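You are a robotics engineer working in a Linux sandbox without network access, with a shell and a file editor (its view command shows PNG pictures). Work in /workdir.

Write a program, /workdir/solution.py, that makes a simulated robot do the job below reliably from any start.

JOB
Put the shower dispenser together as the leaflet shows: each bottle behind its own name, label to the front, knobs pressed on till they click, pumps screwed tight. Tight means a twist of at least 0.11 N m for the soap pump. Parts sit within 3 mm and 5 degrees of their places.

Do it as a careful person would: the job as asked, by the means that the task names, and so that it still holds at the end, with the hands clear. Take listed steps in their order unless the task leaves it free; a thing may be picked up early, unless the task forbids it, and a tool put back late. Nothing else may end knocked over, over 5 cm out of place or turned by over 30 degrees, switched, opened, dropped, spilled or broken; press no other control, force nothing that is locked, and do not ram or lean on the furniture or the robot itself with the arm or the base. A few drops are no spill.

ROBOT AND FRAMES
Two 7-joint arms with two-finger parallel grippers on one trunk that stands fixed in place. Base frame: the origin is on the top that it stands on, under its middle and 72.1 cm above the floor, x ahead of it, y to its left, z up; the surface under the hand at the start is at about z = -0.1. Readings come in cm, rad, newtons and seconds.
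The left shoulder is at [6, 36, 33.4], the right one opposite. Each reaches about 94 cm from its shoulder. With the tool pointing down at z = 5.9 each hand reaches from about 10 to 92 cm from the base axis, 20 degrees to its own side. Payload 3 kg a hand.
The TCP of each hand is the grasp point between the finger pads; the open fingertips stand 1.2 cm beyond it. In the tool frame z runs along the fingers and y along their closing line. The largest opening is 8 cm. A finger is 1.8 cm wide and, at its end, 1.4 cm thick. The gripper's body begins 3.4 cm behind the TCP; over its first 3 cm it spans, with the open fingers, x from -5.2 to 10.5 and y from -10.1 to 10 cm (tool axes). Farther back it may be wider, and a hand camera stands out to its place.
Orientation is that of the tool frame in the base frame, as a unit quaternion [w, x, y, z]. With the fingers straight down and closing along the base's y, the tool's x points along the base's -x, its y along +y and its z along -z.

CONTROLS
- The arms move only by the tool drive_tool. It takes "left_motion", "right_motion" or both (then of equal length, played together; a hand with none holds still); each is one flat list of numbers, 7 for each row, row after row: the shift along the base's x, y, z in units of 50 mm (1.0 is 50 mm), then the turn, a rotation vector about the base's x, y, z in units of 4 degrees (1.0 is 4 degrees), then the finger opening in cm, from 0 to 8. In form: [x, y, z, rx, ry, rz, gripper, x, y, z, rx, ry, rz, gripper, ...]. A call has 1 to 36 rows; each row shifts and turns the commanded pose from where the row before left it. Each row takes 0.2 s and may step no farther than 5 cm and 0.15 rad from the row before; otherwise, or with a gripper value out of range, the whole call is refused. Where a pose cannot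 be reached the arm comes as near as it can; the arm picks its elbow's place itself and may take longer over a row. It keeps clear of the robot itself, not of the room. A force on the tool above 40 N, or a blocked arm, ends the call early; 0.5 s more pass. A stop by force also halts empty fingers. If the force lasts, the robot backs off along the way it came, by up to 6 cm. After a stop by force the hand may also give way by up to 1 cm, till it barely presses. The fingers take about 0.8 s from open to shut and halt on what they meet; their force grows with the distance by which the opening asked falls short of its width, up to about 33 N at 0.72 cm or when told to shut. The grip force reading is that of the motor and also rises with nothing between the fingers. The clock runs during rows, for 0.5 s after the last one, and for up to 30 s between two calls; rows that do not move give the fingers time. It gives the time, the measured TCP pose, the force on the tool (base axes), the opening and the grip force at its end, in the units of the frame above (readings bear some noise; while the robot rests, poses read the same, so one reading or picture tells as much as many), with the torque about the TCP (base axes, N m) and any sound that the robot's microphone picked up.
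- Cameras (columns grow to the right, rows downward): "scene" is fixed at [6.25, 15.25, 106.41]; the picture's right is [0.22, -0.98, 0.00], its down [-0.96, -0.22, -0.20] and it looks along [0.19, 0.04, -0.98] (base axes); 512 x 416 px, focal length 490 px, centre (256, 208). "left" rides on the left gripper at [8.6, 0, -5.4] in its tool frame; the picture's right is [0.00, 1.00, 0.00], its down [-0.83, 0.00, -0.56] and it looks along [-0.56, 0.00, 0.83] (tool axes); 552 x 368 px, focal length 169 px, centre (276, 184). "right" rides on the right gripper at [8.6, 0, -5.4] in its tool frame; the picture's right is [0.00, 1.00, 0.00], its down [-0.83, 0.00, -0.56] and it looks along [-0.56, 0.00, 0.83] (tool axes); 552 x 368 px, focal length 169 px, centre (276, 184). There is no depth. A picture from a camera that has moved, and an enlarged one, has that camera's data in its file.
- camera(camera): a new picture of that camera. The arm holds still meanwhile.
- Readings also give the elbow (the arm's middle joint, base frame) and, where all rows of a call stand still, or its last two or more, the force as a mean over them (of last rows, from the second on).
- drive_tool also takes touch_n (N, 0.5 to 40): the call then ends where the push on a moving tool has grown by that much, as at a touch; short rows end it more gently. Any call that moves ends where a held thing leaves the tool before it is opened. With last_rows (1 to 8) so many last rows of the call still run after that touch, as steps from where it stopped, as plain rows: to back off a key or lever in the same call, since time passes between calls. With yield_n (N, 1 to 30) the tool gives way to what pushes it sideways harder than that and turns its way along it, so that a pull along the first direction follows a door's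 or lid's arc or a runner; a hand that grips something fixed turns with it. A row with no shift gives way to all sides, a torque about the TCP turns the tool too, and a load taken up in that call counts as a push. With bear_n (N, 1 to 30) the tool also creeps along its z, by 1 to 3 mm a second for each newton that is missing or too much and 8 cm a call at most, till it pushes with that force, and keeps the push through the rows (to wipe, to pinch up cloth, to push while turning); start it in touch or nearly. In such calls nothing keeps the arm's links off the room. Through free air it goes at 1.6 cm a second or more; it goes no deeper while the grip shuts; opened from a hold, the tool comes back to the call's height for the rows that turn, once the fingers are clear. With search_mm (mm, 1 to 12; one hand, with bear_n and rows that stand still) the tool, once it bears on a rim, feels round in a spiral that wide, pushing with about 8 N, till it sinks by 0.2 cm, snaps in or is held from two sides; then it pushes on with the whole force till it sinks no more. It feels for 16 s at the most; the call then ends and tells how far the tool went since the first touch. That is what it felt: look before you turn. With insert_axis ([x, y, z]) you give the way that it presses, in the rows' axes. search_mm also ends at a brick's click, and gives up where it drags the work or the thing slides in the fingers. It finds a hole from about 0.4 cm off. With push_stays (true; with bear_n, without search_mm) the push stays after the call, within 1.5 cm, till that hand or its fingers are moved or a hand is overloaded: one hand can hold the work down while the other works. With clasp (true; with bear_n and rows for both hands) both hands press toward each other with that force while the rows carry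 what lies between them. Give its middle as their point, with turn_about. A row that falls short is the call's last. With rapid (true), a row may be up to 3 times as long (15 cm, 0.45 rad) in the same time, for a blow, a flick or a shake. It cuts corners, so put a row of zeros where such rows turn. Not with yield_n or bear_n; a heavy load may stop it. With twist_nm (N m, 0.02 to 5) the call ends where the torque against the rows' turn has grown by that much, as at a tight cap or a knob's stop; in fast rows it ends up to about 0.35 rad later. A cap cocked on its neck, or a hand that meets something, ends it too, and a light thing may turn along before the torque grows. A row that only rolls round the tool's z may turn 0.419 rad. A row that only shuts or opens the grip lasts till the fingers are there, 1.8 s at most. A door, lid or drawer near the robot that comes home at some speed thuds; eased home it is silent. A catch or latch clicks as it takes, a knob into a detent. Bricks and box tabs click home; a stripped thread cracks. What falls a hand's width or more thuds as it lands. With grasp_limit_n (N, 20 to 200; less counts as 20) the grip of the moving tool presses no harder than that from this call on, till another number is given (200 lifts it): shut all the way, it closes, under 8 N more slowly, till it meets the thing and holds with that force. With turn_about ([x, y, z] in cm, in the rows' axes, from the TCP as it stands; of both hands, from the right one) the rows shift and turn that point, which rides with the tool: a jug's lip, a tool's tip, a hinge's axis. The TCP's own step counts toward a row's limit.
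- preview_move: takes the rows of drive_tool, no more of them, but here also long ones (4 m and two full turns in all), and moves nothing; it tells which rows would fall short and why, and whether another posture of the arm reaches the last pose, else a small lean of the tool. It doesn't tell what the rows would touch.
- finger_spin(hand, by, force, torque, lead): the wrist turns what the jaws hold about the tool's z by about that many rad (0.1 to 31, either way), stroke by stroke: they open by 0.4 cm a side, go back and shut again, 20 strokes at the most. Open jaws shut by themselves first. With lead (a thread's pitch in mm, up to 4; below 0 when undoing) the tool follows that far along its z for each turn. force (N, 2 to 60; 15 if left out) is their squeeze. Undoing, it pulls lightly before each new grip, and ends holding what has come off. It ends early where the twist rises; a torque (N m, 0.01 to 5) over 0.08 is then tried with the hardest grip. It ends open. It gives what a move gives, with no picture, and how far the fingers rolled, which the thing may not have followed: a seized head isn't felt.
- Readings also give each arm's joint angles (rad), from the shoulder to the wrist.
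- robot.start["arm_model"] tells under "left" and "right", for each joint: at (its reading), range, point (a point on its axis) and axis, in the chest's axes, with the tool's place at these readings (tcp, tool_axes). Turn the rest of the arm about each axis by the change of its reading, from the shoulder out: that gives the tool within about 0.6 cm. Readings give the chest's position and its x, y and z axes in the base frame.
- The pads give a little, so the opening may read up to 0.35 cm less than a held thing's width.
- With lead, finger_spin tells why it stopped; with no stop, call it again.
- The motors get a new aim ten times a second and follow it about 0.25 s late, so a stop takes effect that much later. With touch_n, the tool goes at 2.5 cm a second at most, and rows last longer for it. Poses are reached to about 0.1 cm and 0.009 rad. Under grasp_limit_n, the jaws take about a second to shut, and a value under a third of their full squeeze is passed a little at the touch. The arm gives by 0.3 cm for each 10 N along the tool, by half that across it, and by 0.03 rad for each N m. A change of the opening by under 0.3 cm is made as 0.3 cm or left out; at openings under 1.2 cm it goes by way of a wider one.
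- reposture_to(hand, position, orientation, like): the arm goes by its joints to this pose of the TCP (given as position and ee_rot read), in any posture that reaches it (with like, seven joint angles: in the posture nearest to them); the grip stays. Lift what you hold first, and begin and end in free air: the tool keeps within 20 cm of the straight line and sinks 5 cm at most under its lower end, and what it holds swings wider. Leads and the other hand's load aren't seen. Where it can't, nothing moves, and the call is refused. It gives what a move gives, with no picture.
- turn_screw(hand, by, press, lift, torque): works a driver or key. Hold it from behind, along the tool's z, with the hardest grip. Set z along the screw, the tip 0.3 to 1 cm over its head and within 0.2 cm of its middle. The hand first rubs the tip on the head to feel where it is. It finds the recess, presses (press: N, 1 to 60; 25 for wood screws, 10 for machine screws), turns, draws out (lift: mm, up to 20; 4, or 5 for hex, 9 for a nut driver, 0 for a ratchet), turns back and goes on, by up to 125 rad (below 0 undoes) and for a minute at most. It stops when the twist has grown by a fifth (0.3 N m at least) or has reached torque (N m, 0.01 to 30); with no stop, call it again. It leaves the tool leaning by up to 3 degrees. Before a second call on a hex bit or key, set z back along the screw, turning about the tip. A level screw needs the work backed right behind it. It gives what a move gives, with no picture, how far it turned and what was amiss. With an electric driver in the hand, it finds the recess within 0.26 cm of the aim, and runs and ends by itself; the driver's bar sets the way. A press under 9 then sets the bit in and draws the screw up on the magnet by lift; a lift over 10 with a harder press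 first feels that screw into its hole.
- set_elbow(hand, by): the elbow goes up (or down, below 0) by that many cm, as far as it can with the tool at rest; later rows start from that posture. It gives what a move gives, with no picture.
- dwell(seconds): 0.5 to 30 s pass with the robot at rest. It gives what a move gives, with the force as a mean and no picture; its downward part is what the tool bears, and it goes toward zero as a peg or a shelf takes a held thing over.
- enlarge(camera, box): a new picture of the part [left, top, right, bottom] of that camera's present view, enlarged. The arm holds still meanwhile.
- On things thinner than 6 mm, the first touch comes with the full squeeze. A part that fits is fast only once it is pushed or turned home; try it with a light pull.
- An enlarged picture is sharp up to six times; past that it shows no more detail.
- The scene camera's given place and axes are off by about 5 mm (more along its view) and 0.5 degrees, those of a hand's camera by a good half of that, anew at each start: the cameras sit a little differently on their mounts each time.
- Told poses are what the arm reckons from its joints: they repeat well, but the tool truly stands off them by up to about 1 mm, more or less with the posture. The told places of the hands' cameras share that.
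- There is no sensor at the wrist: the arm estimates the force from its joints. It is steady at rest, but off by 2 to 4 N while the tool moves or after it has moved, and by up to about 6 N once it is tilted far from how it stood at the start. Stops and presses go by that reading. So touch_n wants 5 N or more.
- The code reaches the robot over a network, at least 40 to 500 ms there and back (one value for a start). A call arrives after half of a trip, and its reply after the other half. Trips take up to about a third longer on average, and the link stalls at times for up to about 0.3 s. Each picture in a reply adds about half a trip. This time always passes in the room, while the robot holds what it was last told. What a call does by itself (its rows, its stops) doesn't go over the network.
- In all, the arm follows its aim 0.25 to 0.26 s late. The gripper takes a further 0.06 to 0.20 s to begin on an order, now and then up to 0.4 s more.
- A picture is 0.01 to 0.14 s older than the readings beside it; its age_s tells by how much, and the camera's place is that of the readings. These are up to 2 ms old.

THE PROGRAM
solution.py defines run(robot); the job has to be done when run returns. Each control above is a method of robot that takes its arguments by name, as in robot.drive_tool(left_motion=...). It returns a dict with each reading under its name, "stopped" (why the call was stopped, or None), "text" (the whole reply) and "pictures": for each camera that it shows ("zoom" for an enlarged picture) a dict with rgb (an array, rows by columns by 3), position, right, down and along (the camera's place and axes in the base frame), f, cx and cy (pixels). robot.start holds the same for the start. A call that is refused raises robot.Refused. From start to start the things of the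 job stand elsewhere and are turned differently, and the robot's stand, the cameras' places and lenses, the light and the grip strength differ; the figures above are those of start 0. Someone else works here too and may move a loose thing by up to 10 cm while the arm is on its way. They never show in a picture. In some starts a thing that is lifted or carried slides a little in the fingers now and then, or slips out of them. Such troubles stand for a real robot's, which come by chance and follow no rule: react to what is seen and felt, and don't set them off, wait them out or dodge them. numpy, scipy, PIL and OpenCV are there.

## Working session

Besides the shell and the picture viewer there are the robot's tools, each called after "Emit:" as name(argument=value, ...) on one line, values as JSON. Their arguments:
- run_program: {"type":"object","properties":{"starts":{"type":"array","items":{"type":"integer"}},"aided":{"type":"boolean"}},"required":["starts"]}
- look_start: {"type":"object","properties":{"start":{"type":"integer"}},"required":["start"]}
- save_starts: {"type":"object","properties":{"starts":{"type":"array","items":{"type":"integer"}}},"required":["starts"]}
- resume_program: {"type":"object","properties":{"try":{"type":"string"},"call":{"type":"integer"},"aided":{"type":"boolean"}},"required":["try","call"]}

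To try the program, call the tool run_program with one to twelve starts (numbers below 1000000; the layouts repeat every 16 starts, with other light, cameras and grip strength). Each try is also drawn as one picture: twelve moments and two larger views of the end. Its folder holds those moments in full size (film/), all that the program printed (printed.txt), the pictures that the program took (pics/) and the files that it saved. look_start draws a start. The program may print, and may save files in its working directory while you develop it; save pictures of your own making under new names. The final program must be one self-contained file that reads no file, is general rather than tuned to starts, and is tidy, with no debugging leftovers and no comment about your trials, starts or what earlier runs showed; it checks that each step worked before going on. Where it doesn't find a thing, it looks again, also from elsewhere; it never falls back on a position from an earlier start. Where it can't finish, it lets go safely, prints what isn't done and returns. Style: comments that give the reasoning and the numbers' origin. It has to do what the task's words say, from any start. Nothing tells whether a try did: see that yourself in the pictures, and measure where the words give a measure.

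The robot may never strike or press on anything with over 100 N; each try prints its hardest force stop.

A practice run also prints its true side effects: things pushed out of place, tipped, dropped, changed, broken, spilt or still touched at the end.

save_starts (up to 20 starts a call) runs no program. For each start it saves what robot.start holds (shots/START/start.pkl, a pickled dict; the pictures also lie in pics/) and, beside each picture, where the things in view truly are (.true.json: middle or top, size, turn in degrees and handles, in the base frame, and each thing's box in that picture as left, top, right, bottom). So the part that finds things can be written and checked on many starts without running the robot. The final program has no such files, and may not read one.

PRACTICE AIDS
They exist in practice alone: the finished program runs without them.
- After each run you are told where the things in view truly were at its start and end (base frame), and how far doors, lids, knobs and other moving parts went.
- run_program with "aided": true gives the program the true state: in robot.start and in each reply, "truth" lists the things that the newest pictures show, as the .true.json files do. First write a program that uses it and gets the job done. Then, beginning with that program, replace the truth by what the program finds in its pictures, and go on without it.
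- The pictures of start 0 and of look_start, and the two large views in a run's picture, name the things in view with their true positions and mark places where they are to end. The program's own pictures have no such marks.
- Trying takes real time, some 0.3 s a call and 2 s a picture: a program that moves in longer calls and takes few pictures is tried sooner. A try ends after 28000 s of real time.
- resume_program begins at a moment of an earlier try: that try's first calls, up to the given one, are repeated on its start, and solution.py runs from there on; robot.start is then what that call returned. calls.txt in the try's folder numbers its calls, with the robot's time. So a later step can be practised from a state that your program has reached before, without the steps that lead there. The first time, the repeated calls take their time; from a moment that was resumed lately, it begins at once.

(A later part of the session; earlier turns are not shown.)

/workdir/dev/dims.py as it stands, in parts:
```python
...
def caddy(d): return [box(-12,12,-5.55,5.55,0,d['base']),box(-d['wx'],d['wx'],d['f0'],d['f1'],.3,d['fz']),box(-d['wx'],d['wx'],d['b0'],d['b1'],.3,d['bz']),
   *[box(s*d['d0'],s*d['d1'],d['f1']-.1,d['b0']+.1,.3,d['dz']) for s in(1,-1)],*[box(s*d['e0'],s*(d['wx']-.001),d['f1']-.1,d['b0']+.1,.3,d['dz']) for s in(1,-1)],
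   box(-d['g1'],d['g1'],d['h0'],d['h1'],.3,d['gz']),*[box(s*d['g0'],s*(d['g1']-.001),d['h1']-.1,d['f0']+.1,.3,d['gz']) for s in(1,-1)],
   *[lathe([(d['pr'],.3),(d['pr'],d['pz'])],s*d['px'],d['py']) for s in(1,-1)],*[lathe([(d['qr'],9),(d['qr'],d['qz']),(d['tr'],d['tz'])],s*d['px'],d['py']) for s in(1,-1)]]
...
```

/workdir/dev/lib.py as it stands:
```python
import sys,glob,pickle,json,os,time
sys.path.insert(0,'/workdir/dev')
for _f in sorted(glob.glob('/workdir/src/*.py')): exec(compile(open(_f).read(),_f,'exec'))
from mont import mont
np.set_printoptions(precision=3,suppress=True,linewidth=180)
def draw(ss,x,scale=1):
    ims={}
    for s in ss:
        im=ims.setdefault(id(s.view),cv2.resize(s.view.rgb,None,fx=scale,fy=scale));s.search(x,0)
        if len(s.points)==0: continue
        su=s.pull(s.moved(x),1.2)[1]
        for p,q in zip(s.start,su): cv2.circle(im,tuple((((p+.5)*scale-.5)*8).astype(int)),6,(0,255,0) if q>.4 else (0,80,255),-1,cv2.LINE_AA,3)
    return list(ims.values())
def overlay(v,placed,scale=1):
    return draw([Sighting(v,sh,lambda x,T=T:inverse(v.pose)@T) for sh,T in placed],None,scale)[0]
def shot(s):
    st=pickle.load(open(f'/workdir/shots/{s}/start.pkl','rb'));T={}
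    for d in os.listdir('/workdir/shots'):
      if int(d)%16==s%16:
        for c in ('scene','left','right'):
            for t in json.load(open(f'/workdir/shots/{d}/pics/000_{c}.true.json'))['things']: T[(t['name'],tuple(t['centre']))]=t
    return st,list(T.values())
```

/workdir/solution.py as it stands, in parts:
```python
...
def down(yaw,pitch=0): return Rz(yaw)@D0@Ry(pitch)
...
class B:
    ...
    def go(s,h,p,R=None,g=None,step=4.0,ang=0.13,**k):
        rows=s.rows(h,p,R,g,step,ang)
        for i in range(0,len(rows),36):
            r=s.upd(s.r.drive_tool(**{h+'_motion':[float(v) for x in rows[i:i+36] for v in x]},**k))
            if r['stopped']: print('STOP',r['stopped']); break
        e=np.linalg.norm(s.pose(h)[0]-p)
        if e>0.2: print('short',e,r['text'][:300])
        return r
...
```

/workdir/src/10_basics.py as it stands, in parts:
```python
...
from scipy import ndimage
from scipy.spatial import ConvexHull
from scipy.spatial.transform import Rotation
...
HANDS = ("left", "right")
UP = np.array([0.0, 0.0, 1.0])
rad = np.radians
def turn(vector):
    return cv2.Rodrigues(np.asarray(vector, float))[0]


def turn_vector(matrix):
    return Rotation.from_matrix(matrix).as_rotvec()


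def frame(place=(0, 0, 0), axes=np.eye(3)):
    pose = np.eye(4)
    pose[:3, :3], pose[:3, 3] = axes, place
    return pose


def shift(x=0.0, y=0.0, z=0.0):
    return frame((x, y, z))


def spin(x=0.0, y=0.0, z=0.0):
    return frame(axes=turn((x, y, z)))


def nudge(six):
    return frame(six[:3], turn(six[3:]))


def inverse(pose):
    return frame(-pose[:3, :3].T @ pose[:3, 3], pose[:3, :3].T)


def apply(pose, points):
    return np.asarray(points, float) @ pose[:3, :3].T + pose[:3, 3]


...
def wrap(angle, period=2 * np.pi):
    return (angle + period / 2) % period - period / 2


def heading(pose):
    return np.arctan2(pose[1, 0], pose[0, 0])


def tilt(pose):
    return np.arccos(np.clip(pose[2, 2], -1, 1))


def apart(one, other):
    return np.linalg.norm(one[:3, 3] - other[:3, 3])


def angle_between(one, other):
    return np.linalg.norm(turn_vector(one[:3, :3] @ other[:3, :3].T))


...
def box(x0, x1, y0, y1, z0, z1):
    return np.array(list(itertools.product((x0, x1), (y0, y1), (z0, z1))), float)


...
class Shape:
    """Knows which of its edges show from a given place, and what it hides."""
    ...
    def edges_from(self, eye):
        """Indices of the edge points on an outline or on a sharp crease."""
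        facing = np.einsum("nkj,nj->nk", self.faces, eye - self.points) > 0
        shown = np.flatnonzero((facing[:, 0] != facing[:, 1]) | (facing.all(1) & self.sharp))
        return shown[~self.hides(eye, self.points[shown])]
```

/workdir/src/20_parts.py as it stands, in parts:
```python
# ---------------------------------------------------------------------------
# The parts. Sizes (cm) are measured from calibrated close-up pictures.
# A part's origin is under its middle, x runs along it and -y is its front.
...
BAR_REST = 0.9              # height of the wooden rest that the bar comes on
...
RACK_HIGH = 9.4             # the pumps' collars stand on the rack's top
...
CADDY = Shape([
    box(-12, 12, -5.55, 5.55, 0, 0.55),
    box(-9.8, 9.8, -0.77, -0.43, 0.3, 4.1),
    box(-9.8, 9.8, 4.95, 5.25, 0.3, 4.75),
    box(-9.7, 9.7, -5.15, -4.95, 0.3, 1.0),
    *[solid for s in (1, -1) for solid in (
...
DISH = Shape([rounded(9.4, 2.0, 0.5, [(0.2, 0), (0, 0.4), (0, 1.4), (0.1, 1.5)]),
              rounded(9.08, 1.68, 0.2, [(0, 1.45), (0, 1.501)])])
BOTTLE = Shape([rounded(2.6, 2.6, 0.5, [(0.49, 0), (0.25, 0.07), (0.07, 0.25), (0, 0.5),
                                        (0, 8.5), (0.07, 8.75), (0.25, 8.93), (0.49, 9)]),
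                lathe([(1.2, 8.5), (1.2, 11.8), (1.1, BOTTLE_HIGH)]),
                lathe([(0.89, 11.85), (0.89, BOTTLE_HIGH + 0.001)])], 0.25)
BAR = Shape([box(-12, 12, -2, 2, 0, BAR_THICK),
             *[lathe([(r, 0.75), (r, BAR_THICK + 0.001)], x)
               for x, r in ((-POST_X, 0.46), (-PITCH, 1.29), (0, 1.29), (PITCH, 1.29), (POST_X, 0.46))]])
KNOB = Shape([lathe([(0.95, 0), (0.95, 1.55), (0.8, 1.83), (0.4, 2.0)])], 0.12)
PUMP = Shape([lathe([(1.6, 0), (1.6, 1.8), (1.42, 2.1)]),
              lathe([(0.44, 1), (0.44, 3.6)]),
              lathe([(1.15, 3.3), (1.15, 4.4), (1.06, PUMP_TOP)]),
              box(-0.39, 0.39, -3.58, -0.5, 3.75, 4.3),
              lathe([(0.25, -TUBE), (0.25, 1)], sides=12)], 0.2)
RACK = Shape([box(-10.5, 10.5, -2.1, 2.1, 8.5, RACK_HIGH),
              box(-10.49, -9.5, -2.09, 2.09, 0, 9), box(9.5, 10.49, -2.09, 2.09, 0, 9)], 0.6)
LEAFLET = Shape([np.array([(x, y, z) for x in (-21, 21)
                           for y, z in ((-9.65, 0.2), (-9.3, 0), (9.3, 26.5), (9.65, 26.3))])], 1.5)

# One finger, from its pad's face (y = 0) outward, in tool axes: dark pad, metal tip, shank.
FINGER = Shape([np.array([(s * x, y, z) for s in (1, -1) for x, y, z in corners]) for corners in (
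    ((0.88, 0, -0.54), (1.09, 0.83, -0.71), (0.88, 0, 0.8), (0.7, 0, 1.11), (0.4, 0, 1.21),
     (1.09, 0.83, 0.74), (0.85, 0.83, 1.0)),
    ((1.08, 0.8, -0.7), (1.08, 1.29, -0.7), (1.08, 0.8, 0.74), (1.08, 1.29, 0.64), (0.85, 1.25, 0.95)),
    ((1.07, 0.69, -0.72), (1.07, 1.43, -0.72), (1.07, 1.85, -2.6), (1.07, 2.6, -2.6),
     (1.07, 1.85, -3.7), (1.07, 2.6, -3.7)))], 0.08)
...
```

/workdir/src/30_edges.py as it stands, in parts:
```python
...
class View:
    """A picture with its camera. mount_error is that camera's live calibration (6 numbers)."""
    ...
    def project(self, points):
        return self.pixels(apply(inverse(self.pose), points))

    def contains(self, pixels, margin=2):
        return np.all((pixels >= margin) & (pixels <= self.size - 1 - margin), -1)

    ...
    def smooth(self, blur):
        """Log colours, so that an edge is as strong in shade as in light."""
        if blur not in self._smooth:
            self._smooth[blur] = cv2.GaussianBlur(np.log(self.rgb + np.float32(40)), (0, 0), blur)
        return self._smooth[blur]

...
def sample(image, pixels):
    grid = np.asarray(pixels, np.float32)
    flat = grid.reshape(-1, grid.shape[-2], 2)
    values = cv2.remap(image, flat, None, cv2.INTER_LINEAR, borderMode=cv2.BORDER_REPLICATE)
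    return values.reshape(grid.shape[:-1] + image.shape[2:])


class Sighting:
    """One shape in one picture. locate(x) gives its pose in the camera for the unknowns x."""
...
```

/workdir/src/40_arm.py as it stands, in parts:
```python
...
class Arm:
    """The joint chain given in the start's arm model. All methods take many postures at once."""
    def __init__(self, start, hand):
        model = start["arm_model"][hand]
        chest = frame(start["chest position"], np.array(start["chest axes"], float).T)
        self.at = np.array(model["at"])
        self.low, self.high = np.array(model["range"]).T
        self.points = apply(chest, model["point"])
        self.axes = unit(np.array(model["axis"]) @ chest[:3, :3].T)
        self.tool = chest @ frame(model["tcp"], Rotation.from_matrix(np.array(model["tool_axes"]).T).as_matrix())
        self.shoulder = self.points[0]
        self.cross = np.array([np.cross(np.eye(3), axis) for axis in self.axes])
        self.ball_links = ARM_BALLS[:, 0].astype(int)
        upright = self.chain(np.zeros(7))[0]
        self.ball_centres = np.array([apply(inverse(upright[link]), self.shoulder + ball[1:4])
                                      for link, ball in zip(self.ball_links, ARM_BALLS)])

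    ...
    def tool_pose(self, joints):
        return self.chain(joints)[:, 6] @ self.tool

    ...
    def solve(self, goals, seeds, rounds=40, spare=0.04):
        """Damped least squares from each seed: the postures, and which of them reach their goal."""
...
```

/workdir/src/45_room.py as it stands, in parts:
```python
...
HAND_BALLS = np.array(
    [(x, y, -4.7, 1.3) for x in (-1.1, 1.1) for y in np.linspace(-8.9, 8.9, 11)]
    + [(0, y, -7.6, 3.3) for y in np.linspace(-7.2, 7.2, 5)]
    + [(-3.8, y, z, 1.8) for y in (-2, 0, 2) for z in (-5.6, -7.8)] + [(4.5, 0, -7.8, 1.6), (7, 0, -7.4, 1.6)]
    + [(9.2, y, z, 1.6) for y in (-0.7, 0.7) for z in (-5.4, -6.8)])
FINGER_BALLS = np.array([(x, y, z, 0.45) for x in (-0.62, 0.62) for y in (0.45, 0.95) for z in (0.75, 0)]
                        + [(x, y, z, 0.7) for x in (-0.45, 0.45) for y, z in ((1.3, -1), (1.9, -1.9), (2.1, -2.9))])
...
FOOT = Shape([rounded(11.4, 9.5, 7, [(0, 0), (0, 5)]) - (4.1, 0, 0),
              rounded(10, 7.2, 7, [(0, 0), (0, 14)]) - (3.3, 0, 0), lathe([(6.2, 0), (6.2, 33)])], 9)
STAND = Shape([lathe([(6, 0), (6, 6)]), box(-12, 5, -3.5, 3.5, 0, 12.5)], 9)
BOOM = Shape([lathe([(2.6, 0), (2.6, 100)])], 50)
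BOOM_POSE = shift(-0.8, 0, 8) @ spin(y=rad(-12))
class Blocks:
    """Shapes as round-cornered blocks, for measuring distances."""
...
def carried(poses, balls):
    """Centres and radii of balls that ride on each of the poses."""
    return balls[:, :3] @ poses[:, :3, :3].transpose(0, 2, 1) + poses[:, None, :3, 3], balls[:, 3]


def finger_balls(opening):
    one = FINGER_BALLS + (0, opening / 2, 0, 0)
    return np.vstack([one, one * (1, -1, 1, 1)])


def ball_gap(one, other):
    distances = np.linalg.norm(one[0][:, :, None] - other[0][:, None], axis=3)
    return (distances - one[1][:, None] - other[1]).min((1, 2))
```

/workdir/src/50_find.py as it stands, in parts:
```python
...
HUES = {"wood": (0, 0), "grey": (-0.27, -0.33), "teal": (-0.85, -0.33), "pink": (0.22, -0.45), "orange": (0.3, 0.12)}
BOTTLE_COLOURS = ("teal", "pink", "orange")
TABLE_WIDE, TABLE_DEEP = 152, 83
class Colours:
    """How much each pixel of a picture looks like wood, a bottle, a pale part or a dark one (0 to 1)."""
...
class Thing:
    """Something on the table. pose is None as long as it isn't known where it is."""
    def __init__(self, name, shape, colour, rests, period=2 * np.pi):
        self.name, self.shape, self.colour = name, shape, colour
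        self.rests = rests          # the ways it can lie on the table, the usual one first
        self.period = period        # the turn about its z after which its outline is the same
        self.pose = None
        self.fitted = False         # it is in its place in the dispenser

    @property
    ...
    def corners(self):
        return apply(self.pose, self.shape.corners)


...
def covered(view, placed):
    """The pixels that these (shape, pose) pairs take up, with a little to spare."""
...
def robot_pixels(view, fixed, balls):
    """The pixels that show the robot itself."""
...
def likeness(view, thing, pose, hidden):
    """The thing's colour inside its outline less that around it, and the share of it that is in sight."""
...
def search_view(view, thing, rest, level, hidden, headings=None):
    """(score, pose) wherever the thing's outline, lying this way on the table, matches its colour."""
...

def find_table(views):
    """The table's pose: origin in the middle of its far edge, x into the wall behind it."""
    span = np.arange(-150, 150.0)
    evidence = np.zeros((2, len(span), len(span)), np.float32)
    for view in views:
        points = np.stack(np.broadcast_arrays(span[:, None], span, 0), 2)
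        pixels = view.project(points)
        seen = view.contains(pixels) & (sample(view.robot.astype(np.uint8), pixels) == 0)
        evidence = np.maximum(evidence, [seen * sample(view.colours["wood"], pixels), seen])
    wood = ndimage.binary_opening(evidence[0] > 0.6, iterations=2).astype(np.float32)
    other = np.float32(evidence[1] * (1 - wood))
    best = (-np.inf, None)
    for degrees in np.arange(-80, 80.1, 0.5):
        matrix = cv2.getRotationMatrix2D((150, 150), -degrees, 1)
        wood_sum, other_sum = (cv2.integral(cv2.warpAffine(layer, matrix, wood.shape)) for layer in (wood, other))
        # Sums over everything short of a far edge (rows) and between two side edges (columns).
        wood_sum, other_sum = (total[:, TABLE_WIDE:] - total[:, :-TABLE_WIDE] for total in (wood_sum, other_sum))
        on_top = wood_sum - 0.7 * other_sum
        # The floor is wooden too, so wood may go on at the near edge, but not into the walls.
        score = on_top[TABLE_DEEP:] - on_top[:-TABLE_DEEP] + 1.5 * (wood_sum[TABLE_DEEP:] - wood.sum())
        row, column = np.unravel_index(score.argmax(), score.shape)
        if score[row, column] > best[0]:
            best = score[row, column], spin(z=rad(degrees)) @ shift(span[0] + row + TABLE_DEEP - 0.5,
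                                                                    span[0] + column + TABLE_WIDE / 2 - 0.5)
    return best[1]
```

```bash
cd /workdir; python3 - <<'E'
s=open('src/50_find.py').read()
a=s.index('def find_table')
s=s[:a]+'''def find_table(views):
    """The table's pose (origin in the middle of its far edge, x into the wall there) and its width."""
    span = np.arange(-150, 150.0)
    evidence = np.zeros((2, len(span), len(span)), np.float32)
    for view in views:
        pixels = view.project(np.stack(np.broadcast_arrays(span[:, None], span, 0), 2))
        seen = view.contains(pixels) & (sample(view.robot.astype(np.uint8), pixels) == 0)
        evidence = np.maximum(evidence, [seen * sample(view.colours["wood"], pixels), seen])
    wood = ndimage.binary_opening(evidence[0] > 0.6, iterations=2).astype(np.float32)
    vote = np.float32(wood - 0.7 * evidence[1] * (1 - wood))
    trials = []
    for degrees in np.arange(-80, 80.1, 0.5):
        matrix = cv2.getRotationMatrix2D((150, 150), -degrees, 1)
        totals = [cv2.integral(cv2.warpAffine(layer, matrix, wood.shape)) for layer in (wood, vote)]
        # Sums over everything short of a far edge (rows) and between two side edges (columns).
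        woods, votes = (total[:, TABLE_WIDE:] - total[:, :-TABLE_WIDE] for total in totals)
        # The floor is wooden too, so wood may go on at the near edge, but not into the walls.
        score = votes[TABLE_DEEP:] - votes[:-TABLE_DEEP] + 1.5 * (woods[TABLE_DEEP:] - wood.sum())
        trials.append((score.max(), degrees, *np.unravel_index(score.argmax(), score.shape)))
    _, degrees, near, right = max(trials)
    turned = cv2.warpAffine(vote, cv2.getRotationMatrix2D((150, 150), -degrees, 1), wood.shape)
    strips = turned[near:near + TABLE_DEEP, right:right + TABLE_WIDE].sum(0)
    # Each side edge is drawn in over the last strips that aren't clearly wood.
    right, left = right + np.sum(strips[:4] <= 0), right + TABLE_WIDE - np.sum(strips[-4:] <= 0)
    middle = np.array([near + TABLE_DEEP, (left + right) / 2]) + span[0] - 0.5
    return spin(z=rad(degrees)) @ shift(*middle), left - right


'''
open('src/50_find.py','w').write(s)
s=open('src/40_arm.py').read()
s=s.rstrip('\n')+'''

    def seeds(self, goal, extra, random):
        """First guesses: elbow up and swung by various amounts, and for hard places some random ones."""
        out = goal[:3, 3] - 20 * goal[:3, 2] - self.shoulder
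        bearing = np.arctan2(out[1], out[0]) * self.axes[0, 2]
        lean, bend = (np.interp(np.hypot(*out[:2]), (25, 80), ends) for ends in ((-0.7, 0.9), (2.9, 1.1)))
        seeds = [(bearing + swing, lean, -swing, bend, 0, 1.1, 0) for swing in (0, 0.6, -0.6, 1.3, -1.3)]
        seeds = np.vstack([seeds, random.uniform((bearing - 2, -1.5, -2.5, bend, -2.7, -0.3, 0),
                                                 (bearing + 2, 1.5, 2.5, bend, 2.7, 2, 0), (extra, 7))])
        across = goal[:3, 0] @ self.tool_pose(seeds)[:, :3, :2]
        middle = (self.low[6] + self.high[6]) / 2
        seeds[:, 6] = middle + wrap(self.roll_sign * np.arctan2(across[:, 1], across[:, 0]) - middle)
        return np.clip(seeds, self.low + 0.1, self.high - 0.1)

    def awkwardness(self, joints):
        """A cost that grows near the joints' limits, near full stretch and with a twisted arm."""
        spare = np.minimum(joints - self.low, self.high - joints)
        return (25 * np.sum(np.maximum(0.3 - spare, 0) ** 2, -1) + 8 * np.maximum(1.2 - joints[..., 3], 0) ** 2
                + 0.25 * joints[..., 2] ** 2 + 0.5 * joints[..., 4] ** 2)


'''
s=s.replace("        self.shoulder = self.points[0]\n","        self.shoulder = self.points[0]\n        self.roll_sign = np.sign(self.axes[6] @ self.tool[:3, 2])\n")
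open('src/40_arm.py','w').write(s)
E
cat >> src/45_room.py <<'E'
class Room:
    """The table, the walls at three of its edges, and the things on it."""

    def __init__(self, things):
        self.things = things
        self.level = 0.0            # the top's height
        self.unseen = 28.0          # until it has been surveyed, the table counts as full up to here
        self.table, self.width = None, None

    def wall_gap(self, centres, radii):
        local = apply(inverse(self.table), centres)
        return (np.minimum(-local[..., 0], self.width / 2 - np.abs(local[..., 1])) - radii).min(-1)

    def is_over_table(self, point, inset=0.0):
        x, y, _ = apply(inverse(self.table), point)
        return inset < -x < TABLE_DEEP - inset and abs(y) < self.width / 2 - inset

    def placed(self, but=()):
        return [(thing.shape, thing.pose) for thing in self.things if thing.pose is not None and thing not in but]

    def blocks(self, but=()):
        # The leaflet leans back by 36 degrees; an upright block round it would claim the air above it.
        return Blocks([(LEAFLET_SHEET, pose @ shift(y=-9.6) @ spin(x=rad(-36))) if shape is LEAFLET else (shape, pose)
                       for shape, pose in self.placed(but)])


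E
python3 - <<'E'
s=open('/workdir/src/20_parts.py').read()
s=s.replace("(9.3, 26.5), (9.65, 26.3))])], 1.5)\n","(9.3, 25.7), (9.65, 25.5))])], 1.5)\nLEAFLET_SHEET = Shape([box(-21, 21, -0.3, 8, 0, 32.7)], 30)\n")
open('/workdir/src/20_parts.py','w').write(s)
E
cat > src/60_body.py <<'E'
# ---------------------------------------------------------------------------
# Moving
# ---------------------------------------------------------------------------

class Trouble(Exception):
    """A step did not work out. The job then looks again and repeats it."""


def pointing_down(yaw, pitch=0.0):
    """Tool axes with the fingers down. The hand camera looks along the heading yaw; pitch lowers its gaze."""
    return spin(z=yaw) @ spin(y=np.pi + pitch)


def between(one, other, share):
    twist = turn_vector(other[:3, :3] @ one[:3, :3].T)
    return frame(one[:3, 3] + share * (other[:3, 3] - one[:3, 3]), turn(share * twist) @ one[:3, :3])


def load_balls(shape, grip):
    """Balls over a held part's surface, in the tool frame."""
    points = np.unique(np.round(shape.points / 1.5), axis=0, return_index=True)[1]
    return np.c_[apply(grip, shape.points[points]), np.full(len(points), 0.3)]


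class Body:
    """The robot, with its latest readings. It knows the room and keeps the arms clear of it."""

    WALL_GAP = 2.5          # the walls are known to about 1.5 cm
    TRAVEL_GAP = 2.5        # between a travelling hand, or its load, and other things
    ARM_GAP = 4.0           # between the two arms

    def __init__(self, robot, room):
        self.robot, self.room = robot, room
        self.readings = dict(robot.start)
        self.arms = {hand: Arm(robot.start, hand) for hand in HANDS}
        self.asked = {hand: 8.0 for hand in HANDS}      # the opening that each hand was last told
        self.load = {hand: None for hand in HANDS}      # (thing, its pose in the tool frame)
        self.fixed = [(STAND, np.eye(4)), (BOOM, BOOM_POSE)] \
            + [(FOOT, shift(*arm.shoulder[:2])) for arm in self.arms.values()]
        self.fixed_blocks = Blocks(self.fixed)
        self.random = np.random.default_rng(0)
        self.still = True

    def call(self, control, **arguments):
        try:
            reply = getattr(self.robot, control)(**arguments)
        except self.robot.Refused as refusal:
            raise Trouble(f"{control} was refused: {refusal}") from None
        self.readings.update(reply)
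        self.still = control == "dwell"
        return reply

    def settle(self):
        """The arm creeps on by about half a millimetre after a move."""
        if not self.still:
            self.call("dwell", seconds=0.5)

    def joints(self, hand):
        return np.array(self.readings[f"{hand}_joint angles"], float)

    def opening(self, hand):
        return self.readings[f"{hand}_gripper_width"]

    def force(self, hand):
        return np.array(self.readings[f"{hand}_ft_force"], float)

    def tool(self, hand):
        axes = Rotation.from_quat(np.roll(self.readings[f"{hand}_ee_rot"], -1)).as_matrix()
        return frame(self.readings[f"{hand}_position"], axes)

    def balls(self, hand, joints=None):
        """Arm and hand together, for each posture."""
        joints = self.joints(hand) if joints is None else joints
        arm = self.arms[hand]
        parts = arm.balls(joints), carried(arm.tool_pose(joints), HAND_HULL)
        return np.hstack([part[0] for part in parts]), np.hstack([part[1] for part in parts])

    # -- clearance ----------------------------------------------------------

    def tool_gap(self, poses, balls, blocks):
        """Gap between balls that ride on the tool and the table or the things on it."""
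        centres, radii = carried(poses, balls)
        floor = (centres[..., 2] - radii).min(1) - self.room.level - self.room.unseen
        return np.minimum(np.minimum(floor, blocks.gap(centres, radii)), self.fixed_blocks.gap(centres, radii))

    def arm_slack(self, hand, joints, blocks):
        """How much more room than needed the arm has from walls, things and the robot's own parts."""
        arm = self.arms[hand]
        centres, radii = self.balls(hand, joints)
        links = np.r_[arm.ball_links, np.full(len(HAND_HULL), 7)]

        def of(first, last):
            chosen = (links >= first) & (links <= last)
            return centres[:, chosen], radii[chosen]

        outer = of(2, 6)
        body = carried(arm.tool_pose(joints), HAND_BALLS)
        return np.min([self.room.wall_gap(*of(2, 7)) - self.WALL_GAP,
                       (outer[0][..., 2] - outer[1]).min(1) - self.room.unseen - 2,
                       blocks.gap(*outer) - 2, self.fixed_blocks.gap(*outer) - 1.5,
                       self.fixed_blocks.gap(*body) - 1.2,
                       ball_gap(of(0, 1), of(5, 6)) - 1, ball_gap(of(0, 3), body) - 1.5], 0)

    def travel_balls(self, hand):
        balls = [HAND_BALLS, finger_balls(self.opening(hand))]
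        if self.load[hand]:
            balls.append(load_balls(self.load[hand][0].shape, self.load[hand][1]))
        return np.vstack(balls)

    def surroundings(self, *but):
        return self.room.blocks([*but, *(load[0] for load in self.load.values() if load)])

    # -- choosing postures ----------------------------------------------------

    def follow(self, hand, lines, blocks, thorough=False):
        """For each line of tool poses the best postures along it: (costs, joints). No way costs infinity."""
        arm, lines = self.arms[hand], np.array(lines)
        costs, chosen = np.full(len(lines), np.inf), np.zeros(lines.shape[:2] + (7,))
        if not len(lines):
            return costs, chosen
        seeds = [np.vstack([self.joints(hand), arm.seeds(line[0], 18 * thorough, self.random)]) for line in lines]
        owner = np.repeat(np.arange(len(lines)), len(seeds[0]))
        path, cost = np.vstack(seeds)[:, None], np.zeros(len(owner))
        for k in range(lines.shape[1]):
            joints, good = arm.solve(lines[owner, k], path[:, -1])
            if k:
                good &= np.abs(joints - path[:, -1])[:, :6].max(1) < 0.7
            if not good.any():
                return costs, chosen
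            slack = np.full(len(good), -1.0)
            slack[good] = self.arm_slack(hand, joints[good], blocks)
            cost = np.maximum(cost, arm.awkwardness(joints) + 0.25 * np.maximum(3 - slack, 0) ** 2)
            good = slack > 0
            path, cost, owner = np.hstack([path, joints[:, None]])[good], cost[good], owner[good]
            if not good.any():
                return costs, chosen
        cost += 0.1 * np.abs(path[:, -1] - self.joints(hand)).max(1)
        for k in np.argsort(-cost):
            costs[owner[k]], chosen[owner[k]] = cost[k], path[k, 1:]
        return costs, chosen

    def route(self, hand, goal, past_other=True):
        """Postures from here to the goal, such that even joint moves between them are clear; else None."""
        arm, start = self.arms[hand], self.joints(hand)
        blocks, balls = self.surroundings(), self.travel_balls(hand)
        other = self.balls(HANDS[hand == "left"])
        ends = arm.tool_pose([start, goal])
        # An open bottle should not lean more on its way than it does at either end.
        upright = self.load[hand][1][:3, 2] if self.load[hand] else None

        def slacks(joints):
            poses = arm.tool_pose(joints)
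            rows = [self.arm_slack(hand, joints, blocks), self.tool_gap(poses, balls, blocks) - self.TRAVEL_GAP]
            if past_other:
                rows += [ball_gap(self.balls(hand, joints), other) - self.ARM_GAP,
                         ball_gap(carried(poses, balls[len(HAND_BALLS):]), other) - self.ARM_GAP]
            if upright is not None:
                rows.append((20 - np.degrees(np.arccos(np.clip(poses[:, 2, :3] @ upright, -1, 1)))) / 10)
            return np.array(rows)

        least = np.minimum(slacks(np.array([start, goal])).min(1, keepdims=True) - 0.4, 0)

        def clear(one, other):
            steps = np.linspace(one, other, 3 + int(np.abs(other - one).max() / 0.04))
            tips = arm.tool_pose(steps)[:, :3, 3]
            # reposture_to itself allows the tool 20 cm off the straight line and 5 cm under its ends.
            straight = np.linalg.norm(tips - np.linspace(tips[0], tips[-1], len(tips)), axis=1).max() < 15
            return straight and tips[:, 2].min() > min(tips[[0, -1], 2]) - 3 and np.all(slacks(steps) >= least)

        if clear(start, goal):
            return [goal]
        nodes, known = np.array([start, goal]), {(0, 1): False}
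        for spread in (4, 12, 20, 30):
            shares = np.r_[0, 0, 1, 1, self.random.uniform(0, 1, 40)]
            poses = [shift(*self.random.normal(0, spread, 2) * (0 < share < 1), self.random.uniform(2, 10 + spread))
                     @ between(*ends, share) for share in shares]
            seeds = start + shares[:, None] * (goal - start)
            for pose, seeded in zip(poses, arm.tool_pose(seeds)):
                # Turn about the vertical the way the joints do, which need not be the short way.
                gap = seeded[:2, :3] @ pose[:2, :3].T
                pose[:3, :3] = turn(UP * np.arctan2(gap[1, 0] - gap[0, 1], np.trace(gap))) @ pose[:3, :3]
            seeds = np.clip(seeds + self.random.normal(0, spread / 50, seeds.shape), arm.low + 0.1, arm.high - 0.1)
            joints = np.vstack([arm.solve(np.array(poses), seeds, spare=0.1)[0], seeds[:2 * (spread - 4)]])
            nodes = np.vstack([nodes, joints[np.all(slacks(joints) > 0.3, 0)]])
            lengths = 1 + np.linalg.norm(nodes[:, None] - nodes, axis=2) + 0.2 * arm.awkwardness(nodes)
            for _ in range(150):
                for (i, j), good in known.items():
                    if not good:
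                        lengths[i, j] = lengths[j, i] = np.inf
                before = dijkstra(lengths, indices=1, return_predecessors=True)[1]
                if before[0] < 0:
                    break
                order = [0]
                while order[-1] != 1:
                    order.append(before[order[-1]])
                legs = [tuple(sorted(leg)) for leg in zip(order, order[1:])]
                for leg in legs:
                    if leg not in known:
                        known[leg] = clear(*nodes[list(leg)])
                if all(known[leg] for leg in legs):
                    return list(nodes[order[1:]])
        return None

    # -- moves ----------------------------------------------------------------

    def swing(self, hand, route):
        for joints in route:
            pose = self.arms[hand].tool_pose(joints)[0]
            reply = self.call("reposture_to", hand=hand, position=pose[:3, 3].tolist(), like=joints.tolist(),
                              orientation=np.roll(Rotation.from_matrix(pose[:3, :3]).as_quat(), 1).tolist())
            if reply["stopped"]:
                raise Trouble(reply["stopped"])

    def make_way(self, hand, postures):
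        """Take the other arm away if it is near any of these postures of this one."""
        idle = HANDS[hand == "left"]
        centres, radii = self.balls(hand, np.array(postures))
        swept = centres.reshape(1, -1, 3), np.tile(radii, len(centres))
        if ball_gap(self.balls(idle), swept)[0] > 2 * self.ARM_GAP:
            return
        self.rise(idle)
        foot = shift(*self.arms[idle].shoulder[:2])
        spots = [[foot @ spin(z=bearing) @ shift(out, 0, high) @ pointing_down(0)]
                 for bearing in rad(np.arange(-100, 101, 20)) for out in (32, 42, 52) for high in (34, 48)]
        costs, joints = self.follow(idle, spots, self.surroundings())
        gaps = np.array([ball_gap(self.balls(idle, posture), swept)[0] for posture in joints[:, 0]])
        costs = np.where(gaps > self.ARM_GAP, costs - 0.3 * np.minimum(gaps, 25), np.inf)
        for k in np.argsort(costs)[:6]:
            route = np.isfinite(costs[k]) and self.route(idle, joints[k, 0])
            if route:
                return self.swing(idle, route)
        raise Trouble(f"the {idle} arm cannot make way")

    def travel(self, hand, goal, then=()):
        """Go through free air to a posture. then: postures that will follow, which need room too."""
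        self.rise(hand)
        route = self.route(hand, goal, past_other=False)
        if route:
            legs = zip([self.joints(hand)] + route, route)
            self.make_way(hand, [*then, *(joints for leg in legs for joints in np.linspace(*leg, 10))])
            route = self.route(hand, goal)
        if not route:
            raise Trouble(f"no clear way for the {hand} arm")
        self.swing(hand, route)

    def rise(self, hand):
        """Go straight up until hand and load are clear of everything, as far as the arm can."""
        arm, here, joints = self.arms[hand], self.tool(hand), [self.joints(hand)]
        poses = np.array([shift(z=up) @ here for up in range(25)])
        gaps = self.tool_gap(poses, self.travel_balls(hand), self.surroundings())
        if gaps[0] >= self.TRAVEL_GAP - 0.5:
            return
        top = 0
        for up in range(1, int(np.argmax(gaps >= min(self.TRAVEL_GAP, gaps.max() - 0.1))) + 1):
            joints, good = arm.solve(poses[up], joints, spare=0.01)
            if not good[0]:
                break
            top = up
        if top:
            self.glide(hand, poses[top])

    def step(self, hand, move=(0, 0, 0), twist=(0, 0, 0), speed=12.0, rate=0.6, wait=0, **options):
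        """Shift (cm) and turn (rad) the tool evenly, at speed cm/s or rate rad/s; then wait some rows."""
        count = int(np.ceil(max(np.linalg.norm(move) / speed, np.linalg.norm(twist) / rate, 0.1) / 0.2))
        count = min(count, 36 - wait)
        row = [*np.divide(move, 5 * count), *np.degrees(twist) / (4 * count), self.asked[hand]]
        rows = row * count + [0, 0, 0, 0, 0, 0, self.asked[hand]] * wait
        return self.call("drive_tool", **{f"{hand}_motion": [float(v) for v in rows]}, **options)

    def step_to(self, hand, goal, **options):
        here = self.tool(hand)
        return self.step(hand, goal[:3, 3] - here[:3, 3], turn_vector(goal[:3, :3] @ here[:3, :3].T), **options)

    def glide(self, hand, goal, **options):
        """A straight move that should meet nothing."""
        reply = self.step_to(hand, goal, **options)
        if reply["stopped"]:
            raise Trouble(reply["stopped"])
        if apart(self.tool(hand), goal) > 1.0:
            raise Trouble(f"the {hand} hand fell short of its goal")

    def glide_exactly(self, hand, goal):
        """One move ends up to a millimetre off; small further ones bring that under 0.3 mm."""
        for _ in range(3):
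            self.glide(hand, goal, wait=2)
            if apart(self.tool(hand), goal) < 0.04 and angle_between(self.tool(hand), goal) < 0.004:
                break

    def set_opening(self, hand, width, **options):
        self.asked[hand] = float(np.clip(width, 0, 8))
        return self.step(hand, **options)


E
sed -i 's/^from scipy.spatial import ConvexHull/from scipy.sparse.csgraph import dijkstra\nfrom scipy.spatial import ConvexHull/' src/10_basics.py
python3 - <<'E'
s=open('/workdir/src/45_room.py').read()
s=s.replace("FINGER_BALLS = ","HAND_HULL = np.array([(0, y, -7, 4.5) for y in (-6.5, 0, 6.5)] + [(8, 0, -6.5, 3.5), (0, 3, -1.5, 3.5), (0, -3, -1.5, 3.5)])\nFINGER_BALLS = ",1)
open('/workdir/src/45_room.py','w').write(s)
E
cat > src/70_eyes.py <<'E'
# ---------------------------------------------------------------------------
# Looking
# ---------------------------------------------------------------------------

MOUNT_SPREAD = [0.4] * 3 + [0.006] * 3      # how far a hand camera sits off its given place (cm, rad)
POSTURE_SPREAD = [0.03] * 3 + [0.0007] * 3  # how far the told pose errs from one posture to the next


class Eyes:
    """Takes pictures, calibrates the hand cameras, and finds and measures things."""

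    def __init__(self, body):
        self.body, self.room, self.robot = body, body.room, body.robot
        self.mount_error = {camera: np.zeros(6) for camera in (*HANDS, "scene")}

    def view(self, picture, camera):
        body = self.body
        view = View(picture, camera, self.mount_error[camera], body.opening(camera) if camera in HANDS else None)
        view.colours = Colours(view.rgb)
        # A hand camera sees its own hand from so near that balls are no use for that.
        balls = [body.arms[hand].balls(body.joints(hand)) if hand == camera else body.balls(hand) for hand in HANDS]
        view.robot = robot_pixels(view, body.fixed, (np.vstack([centres[0] for centres, _ in balls]),
                                                     np.hstack([radii for _, radii in balls])))
        return view

    def wide(self, camera):
        self.body.settle()
        return self.view(self.robot.camera(camera=camera)["pictures"][camera], camera)

    def close(self, hand, points, spare=1.0):
        """An enlarged picture from the hand's camera that takes in these points, and spare cm round them."""
        self.body.settle()
        start = self.robot.start["pictures"][hand]
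        size = np.array(start["rgb"].shape[1::-1])
        seen = apply(inverse(self.body.tool(hand) @ MOUNT @ nudge(self.mount_error[hand])), points)
        depth = np.maximum(seen[:, 2:], 2)
        low, high = (np.clip(end((seen[:, :2] + side * spare) / depth * start["f"], 0) + size / 2, 0, size)
                     for end, side in ((np.min, -1), (np.max, 1)))
        extent = np.ceil(size * np.clip(np.max((high - low) / size), 1 / 6, 1))     # sharp up to six times
        corner = np.clip(np.round((low + high - extent) / 2), 0, size - extent)
        reply = self.robot.enlarge(camera=hand, box=[int(v) for v in (*corner, *(corner + extent))])
        return self.view(reply["pictures"]["zoom"], hand)

    def stand_over(self, hand, spot, heights, yaws, pitches=(0.0, 0.3), behind=(0.0, 0.35), not_like=None):
        """Bring the hand's camera over a spot, or a share of its height behind it. False if it can't."""
        poses = []
        for height, yaw, pitch, back in itertools.product(heights, yaws, pitches, behind):
            eye = shift(*spot[:2], self.room.level + height) @ spin(z=yaw) @ shift(x=-back * height)
            poses.append(frame(eye[:3, 3]) @ pointing_down(yaw, pitch) @ frame(-MOUNT[:3, 3]))
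        body = self.body
        poses, blocks = np.array(poses), body.surroundings()
        poses = poses[body.tool_gap(poses, body.travel_balls(hand), blocks) > body.TRAVEL_GAP]
        costs, joints = body.follow(hand, poses[:, None], blocks)
        for k in np.argsort(costs)[:3]:
            if np.isfinite(costs[k]):
                try:
                    body.travel(hand, joints[k, 0])
                    return True
                except Trouble as trouble:
                    print(f"looking: {trouble}")
        return False

    # -- calibration ------------------------------------------------------------

    def find_fingers(self, hand, views):
        """A first calibration: shift the camera until the fingers' edges lie on those that all views share."""
        view = views[0]
        slopes = [np.dstack([cv2.Sobel(v.smooth(0.8), -1, *order) for order in ((1, 0), (0, 1))]) for v in views]
        shared = np.mean([np.tanh(2 * np.linalg.norm(slope, axis=2)) for slope in slopes], 0)
        dark = np.mean([v.colours["dark"] for v in views], 0)
        edges, pads = [], []
        for shape, pose in view.fingers():
            to_camera = inverse(view.told) @ pose
            edges.append(apply(to_camera, shape.points[shape.edges_from(inverse(to_camera)[:3, 3])[::3]]))
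            pad = shape.solids[0]
            pads.append(apply(to_camera, pad.mean(0) + 0.7 * (pad - pad.mean(0))))
        trials = np.array(list(itertools.product(np.arange(-1.2, 1.21, 0.1), repeat=3)))
        score = sum(sample(image, view.pixels(np.vstack(points) - trials[:, None])).mean(1)
                    for image, points in ((shared, edges), (0.5 * dark, pads)))
        self.mount_error[hand][:3] = trials[score.argmax()]

    def finger_views(self, hand):
        pad = apply(shift(y=self.body.opening(hand) / 2), FINGER.solids[0])
        return [self.close(hand, apply(self.body.tool(hand), pad * (1, side, 1)), 1.2) for side in (1, -1)]

    def calibrate(self, finger_views, thing, views):
        """Fit both cameras' mounts, and the table's height, to the fingers and to one thing seen from all round."""
        def camera(view, x, posture=0):
            first = 6 * HANDS.index(view.camera)
            return inverse(view.told @ nudge(x[first:first + 6] + posture))

        sightings = [Sighting(view, shape, lambda x, v=view, p=pose: camera(v, x) @ p, weight=0.3)
                     for view in finger_views for shape, pose in view.fingers()]
        sightings += [Sighting(view, thing.shape, screens=self.room.placed([thing]),
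                               locate=lambda x, v=view, k=18 + 6 * k: camera(v, x, x[k:k + 6]) @ thing.pose @ nudge(x[12:18]))
                      for k, view in enumerate(views)]
        spread = 2 * MOUNT_SPREAD + [2, 2, 1, 0.001, 0.001, 0.2] + len(views) * POSTURE_SPREAD
        x = np.zeros(len(spread))
        x[:12] = np.hstack([self.mount_error[hand] for hand in HANDS])
        x = fit(sightings[:-len(views)], spread[:12] + [0] * (len(x) - 12), (0.25, 0.1), x)
        x = fit(sightings[-len(views):], [0] * 12 + spread[12:18] + [0] * (len(x) - 18), (1.6, 0.8, 0.4), x)
        x = fit(sightings, spread, (0.2, 0, 0), x)
        for k, hand in enumerate(HANDS):
            self.mount_error[hand][:] = x[6 * k:6 * k + 6]
        support = [sighting.support(x) for sighting in sightings[-len(views):]]
        thing.pose = thing.pose @ nudge(x[12:18])
        return float(np.median(support))

    # -- finding and measuring ----------------------------------------------------

    def judge(self, thing, pose, views, hidden):
        """Mean likeness over the views that show that place; one glimpse of it counts for little."""
        scores, shares = np.array([likeness(view, thing, pose, mask) for view, mask in zip(views, hidden)]).T
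        return float(scores @ shares ** 2 / (np.sum(shares ** 2) + 0.15))

    def hidden(self, view, thing):
        return view.robot | covered(view, self.room.placed([thing, *thing.bearers]))

    def search(self, thing, views, rests=None):
        """The best (score, pose) for the thing in these pictures, leaving out what known things explain."""
        hidden = [self.hidden(view, thing) for view in views]
        if thing.colour == "dark":
            plates = [(PLATE, pose) for shape, pose in self.body.fixed if shape is FOOT]
            hidden = [mask | covered(view, plates) for view, mask in zip(views, hidden)]
        top = [(Shape([box(2 - TABLE_DEEP, -1.5, 1.5 - self.room.width / 2, self.room.width / 2 - 1.5, -1, 0)], 99),
                self.room.table)]
        hidden = [mask | ~covered(view, top) for view, mask in zip(views, hidden)]
        headings = heading(self.room.table) + rad(np.arange(-130, -49, 4)) if thing.shape is LEAFLET else None
        found = []
        for rest in rests or thing.rests[:1]:
            for view, mask in zip(views, hidden):
                for _, pose in search_view(view, thing, rest, self.room.level, mask, headings)[:4]:
                    found.append((self.judge(thing, pose, views, hidden), pose))
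        best = (0.0, None)
        for _, pose in sorted(found, key=lambda entry: -entry[0])[:4]:
            pose, support = self.measure(thing, pose, views, reaches=(1.5, 0.7, 0))
            score = self.judge(thing, pose, views, hidden) * (0.6 + 0.5 * support)
            best = max(best, (score, pose), key=lambda entry: entry[0])
        return best

    def measure(self, thing, pose, views, spread=(2, 2, 0.02, 0, 0, 0.3), reaches=(0.8, 0.3, 0), axes=None):
        """Refine a pose on the pictures' edges: (pose, share of edges found). spread is in the frame axes."""
        axes = frame(pose[:3, 3]) if axes is None else axes
        local = inverse(axes) @ pose
        screens = self.room.placed([thing])
        sightings = [Sighting(view, thing.shape, lambda x, v=view: inverse(v.pose) @ axes @ nudge(x) @ local,
                              screens, 0.05 if view.camera == "scene" else 1.0) for view in views]
        x = fit(sightings, spread, reaches)
        support = [sighting.support(x) for sighting in sightings]
        counts = [len(sighting.points) * sighting.weight + 1e-6 for sighting in sightings]
        return axes @ nudge(x) @ local, float(np.average(support, weights=counts))


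E
python3 - <<'E'
s=open('/workdir/src/45_room.py').read()
s=s.replace("STAND = ","PLATE = Shape([box(-17, 9.5, -10.5, 10.5, -0.5, 0)], 30)\nSTAND = ",1)
open('/workdir/src/45_room.py','w').write(s)
s=open('/workdir/src/50_find.py').read()
s=s.replace("        self.pose = None\n","        self.pose = None\n        self.bearers = []           # things that it stands in or on, which don't hide it\n",1)
open('/workdir/src/50_find.py','w').write(s)
E
cat > src/80_job.py <<'E'
# ---------------------------------------------------------------------------
# The job
# ---------------------------------------------------------------------------

class Job:
    def __init__(self, robot):
        upright = [np.eye(4)]
        self.leaflet = Thing("leaflet", LEAFLET, "print", upright)
        self.caddy = Thing("caddy", CADDY, "dark", upright)
        self.rack = Thing("rack", RACK, "wood", upright)
        self.dish = Thing("drip dish", DISH, "pale", upright, np.pi)
        self.bottles = [Thing(f"{colour} bottle", BOTTLE, colour, upright, np.pi / 2) for colour in BOTTLE_COLOURS]
        self.bar = Thing("locking bar", BAR, "pale", [shift(z=BAR_REST), np.eye(4)], np.pi)
        self.knobs = [Thing("knob", KNOB, "pale", upright, 0) for _ in range(2)]
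        self.pumps = [Thing("pump", PUMP, "dark", [shift(z=RACK_HIGH)]) for _ in range(3)]
        self.parts = [*self.bottles, self.bar, self.dish, *self.pumps, *self.knobs]
        self.room = Room([self.leaflet, self.caddy, self.rack, *self.parts])
        self.body = Body(robot, self.room)
        self.eyes = Eyes(self.body)
        self.robot = robot

    def overview(self):
        """Pictures straight down from over the table's working area, and one from the scene camera."""
        room, eyes, views = self.room, self.eyes, []
        for hand, across in (("left", 30), ("right", -4), ("right", -32), ("left", 10)):
            spot = apply(room.table, (-46, across, 0))
            if eyes.stand_over(hand, spot, (44, 50), heading(room.table) + rad([-50, -25, 0, 25, 50]), (0.3, 0.5), (0, 0.15)):
                views.append(eyes.wide(hand))
        return views

    def survey(self):
        room, eyes, body = self.room, self.eyes, self.body
        first = [eyes.view(picture, camera) for camera, picture in self.robot.start["pictures"].items()]
        room.table, room.width = find_table(first)
        for hand in HANDS:
            body.rise(hand)
        views = self.overview()
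        for hand in HANDS:
            eyes.find_fingers(hand, [view for view in first + views if view.camera == hand])
        room.table, room.width = find_table([view for view in first + views if view.camera != "scene"])
        views += [view for view in first if view.camera == "scene"]
        self.views = views
        self.find_all(views)

    def find_all(self, views):
        for thing in (self.leaflet, self.caddy, *self.parts):
            score, pose = self.eyes.search(thing, views)
            thing.pose = pose if score > 0.3 else None
            thing.score = score
        self.room.unseen = 0.0

    def calibrate(self):
        eyes, fingers, views = self.eyes, [], []
        for hand in HANDS:
            front = heading(self.caddy.pose) + np.pi / 2
            for heights, yaws in (((26, 30), (-75, -55, -35)), ((30, 36), (35, 55, 75))):
                if eyes.stand_over(hand, self.caddy.middle, heights, front + rad(yaws), (-0.2, 0, 0.25), (0.1, 0.4, 0.7)):
                    views.append(eyes.close(hand, self.caddy.corners(), 1.5))
                fingers += eyes.finger_views(hand)
        self.cal = fingers, views
        print(eyes.calibrate(fingers, self.caddy, views))


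E
cat > dev/hook.py <<'E'
# ---- development hooks (never in the final file)
import pickle, time, sys
np.set_printoptions(precision=2,suppress=True,linewidth=200)
def dump(name,obj):
    import copyreg
    pickle.dump(obj,open(name,'wb'))
def raw(v): return dict(rgb=v.rgb,f=v.f,cx=v.centre[0]+.5,cy=v.centre[1]+.5,position=v.told[:3,3],right=v.told[:3,0],down=v.told[:3,1],along=v.told[:3,2],camera=v.camera,opening=v.opening,robot=np.packbits(v.robot),cal=v.mount_error.copy())
def P(T): return 'None' if T is None else f"[{T[0,3]:.2f} {T[1,3]:.2f} {T[2,3]:.2f} yaw {np.degrees(heading(T)):.1f} tilt {np.degrees(tilt(T)):.1f}]"
E
cat src/*.py dev/hook.py > solution.py; cat >> solution.py <<'E'
def run(robot):
    j=Job(robot);t=time.process_time();j.survey();print('cpu',time.process_time()-t,P(j.room.table),j.room.width)
    for t in j.room.things: print(t.name,P(t.pose),round(getattr(t,'score',0),2))
    print(j.eyes.mount_error)
    dump('survey.pkl',[raw(v) for v in j.views])
    j.calibrate();np.set_printoptions(precision=4);print(j.eyes.mount_error,P(j.caddy.pose))
    dump('cal.pkl',[[raw(v) for v in vs] for vs in j.cal])
E
```

```text
(no output)
```

Emit:
run_program(starts=[2], aided=true)

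```text
start 2: the program ran to its end; ended at 50 s after 34 calls; force stops 0; side effects: none; picture: runs/009_start2/film.png
truly, at the start (base frame, cm): dispenser caddy middle [40.7, -19.9, 5.7], turned -82.0 degrees; drip dish middle [29.3, -40.5, 0.4], turned -75.0 degrees; shampoo bottle middle [23.4, 5.8, 5.6], turned -66.0 degrees; conditioner bottle middle [26.1, 17.1, 5.6], turned -66.0 degrees; body wash bottle middle [15.9, -12.8, 5.6], turned -105.0 degrees; locking bar middle [39.6, 8.2, 1.0], turned -84.0 degrees; lock knob middle [38.3, -38.4, 0.7], turned -95.0 degrees; lock knob middle [39.3, -51.8, 0.7], turned -117.0 degrees; soap pump middle [44.9, -41.6, 6.9], turned -84.0 degrees; soap pump middle [45.7, -48.5, 6.9], turned -84.0 degrees; soap pump middle [46.4, -55.5, 6.9], turned -84.0 degrees; leaflet middle [59.2, -25.0, 12.9], turned -84.0 degrees
truly, at the end (base frame, cm): dispenser caddy middle [40.7, -19.9, 5.7], turned -82.0 degrees; drip dish middle [29.3, -40.5, 0.4], turned -75.0 degrees; shampoo bottle middle [23.4, 5.8, 5.6], turned -66.0 degrees; conditioner bottle middle [26.1, 17.1, 5.6], turned -66.0 degrees; body wash bottle middle [15.9, -12.8, 5.6], turned -105.0 degrees; locking bar middle [39.6, 8.2, 1.0], turned -84.0 degrees; lock knob middle [38.3, -38.4, 0.7], turned -95.0 degrees; lock knob middle [39.3, -51.8, 0.7], turned -117.0 degrees; soap pump middle [44.9, -41.6, 6.9], turned -84.0 degrees; soap pump middle [45.7, -48.5, 6.9], turned -84.0 degrees; soap pump middle [46.4, -55.5, 6.9], turned -84.0 degrees; leaflet middle [59.2, -25.0, 12.9], turned -84.0 degrees
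cpu 13.805375656999999 [78.59 -15.87 0.00 yaw 6.0 tilt 0.0] 149
leaflet [56.90 -25.08 -0.01 yaw -85.4 tilt 0.0] 0.37
caddy [40.55 -19.72 -0.01 yaw -81.6 tilt 0.0] 0.78
rack None 0
teal bottle [23.56 5.87 -0.01 yaw 19.8 tilt 0.0] 0.52
pink bottle [26.19 17.03 0.00 yaw 23.1 tilt 0.0] 0.74
orange bottle [15.90 -12.74 -0.02 yaw 74.2 tilt 0.0] 0.63
locking bar [39.61 8.26 0.91 yaw 96.1 tilt 0.0] 0.62
drip dish [29.46 -40.32 0.00 yaw 105.3 tilt 0.0] 0.71
pump [47.35 -55.12 9.39 yaw -86.0 tilt 0.0] 0.51
pump [46.59 -48.24 9.39 yaw -87.4 tilt 0.0] 0.52
pump [45.81 -41.34 9.40 yaw -91.2 tilt 0.0] 0.48
knob [38.27 -38.20 -0.00 yaw 3.3 tilt 0.0] 0.67
knob [39.14 -51.59 0.00 yaw -0.3 tilt 0.0] 0.64
{'left': array([ 0.2,  0.2, -0.3,  0. ,  0. ,  0. ]), 'right': array([-0.1,  0.1,  0.6,  0. ,  0. ,  0. ]), 'scene': array([0., 0., 0., 0., 0., 0.])}
0.7815683324830003
{'left': array([ 0.2734,  0.2173, -0.301 ,  0.0026, -0.0043, -0.002 ]), 'right': array([ 0.0057,  0.0893,  0.6657,  0.0012, -0.0062,  0.0015]), 'scene': array([0., 0., 0., 0., 0., 0.])} [40.71 -19.88 -0.15 yaw -81.5 tilt 0.0]
```

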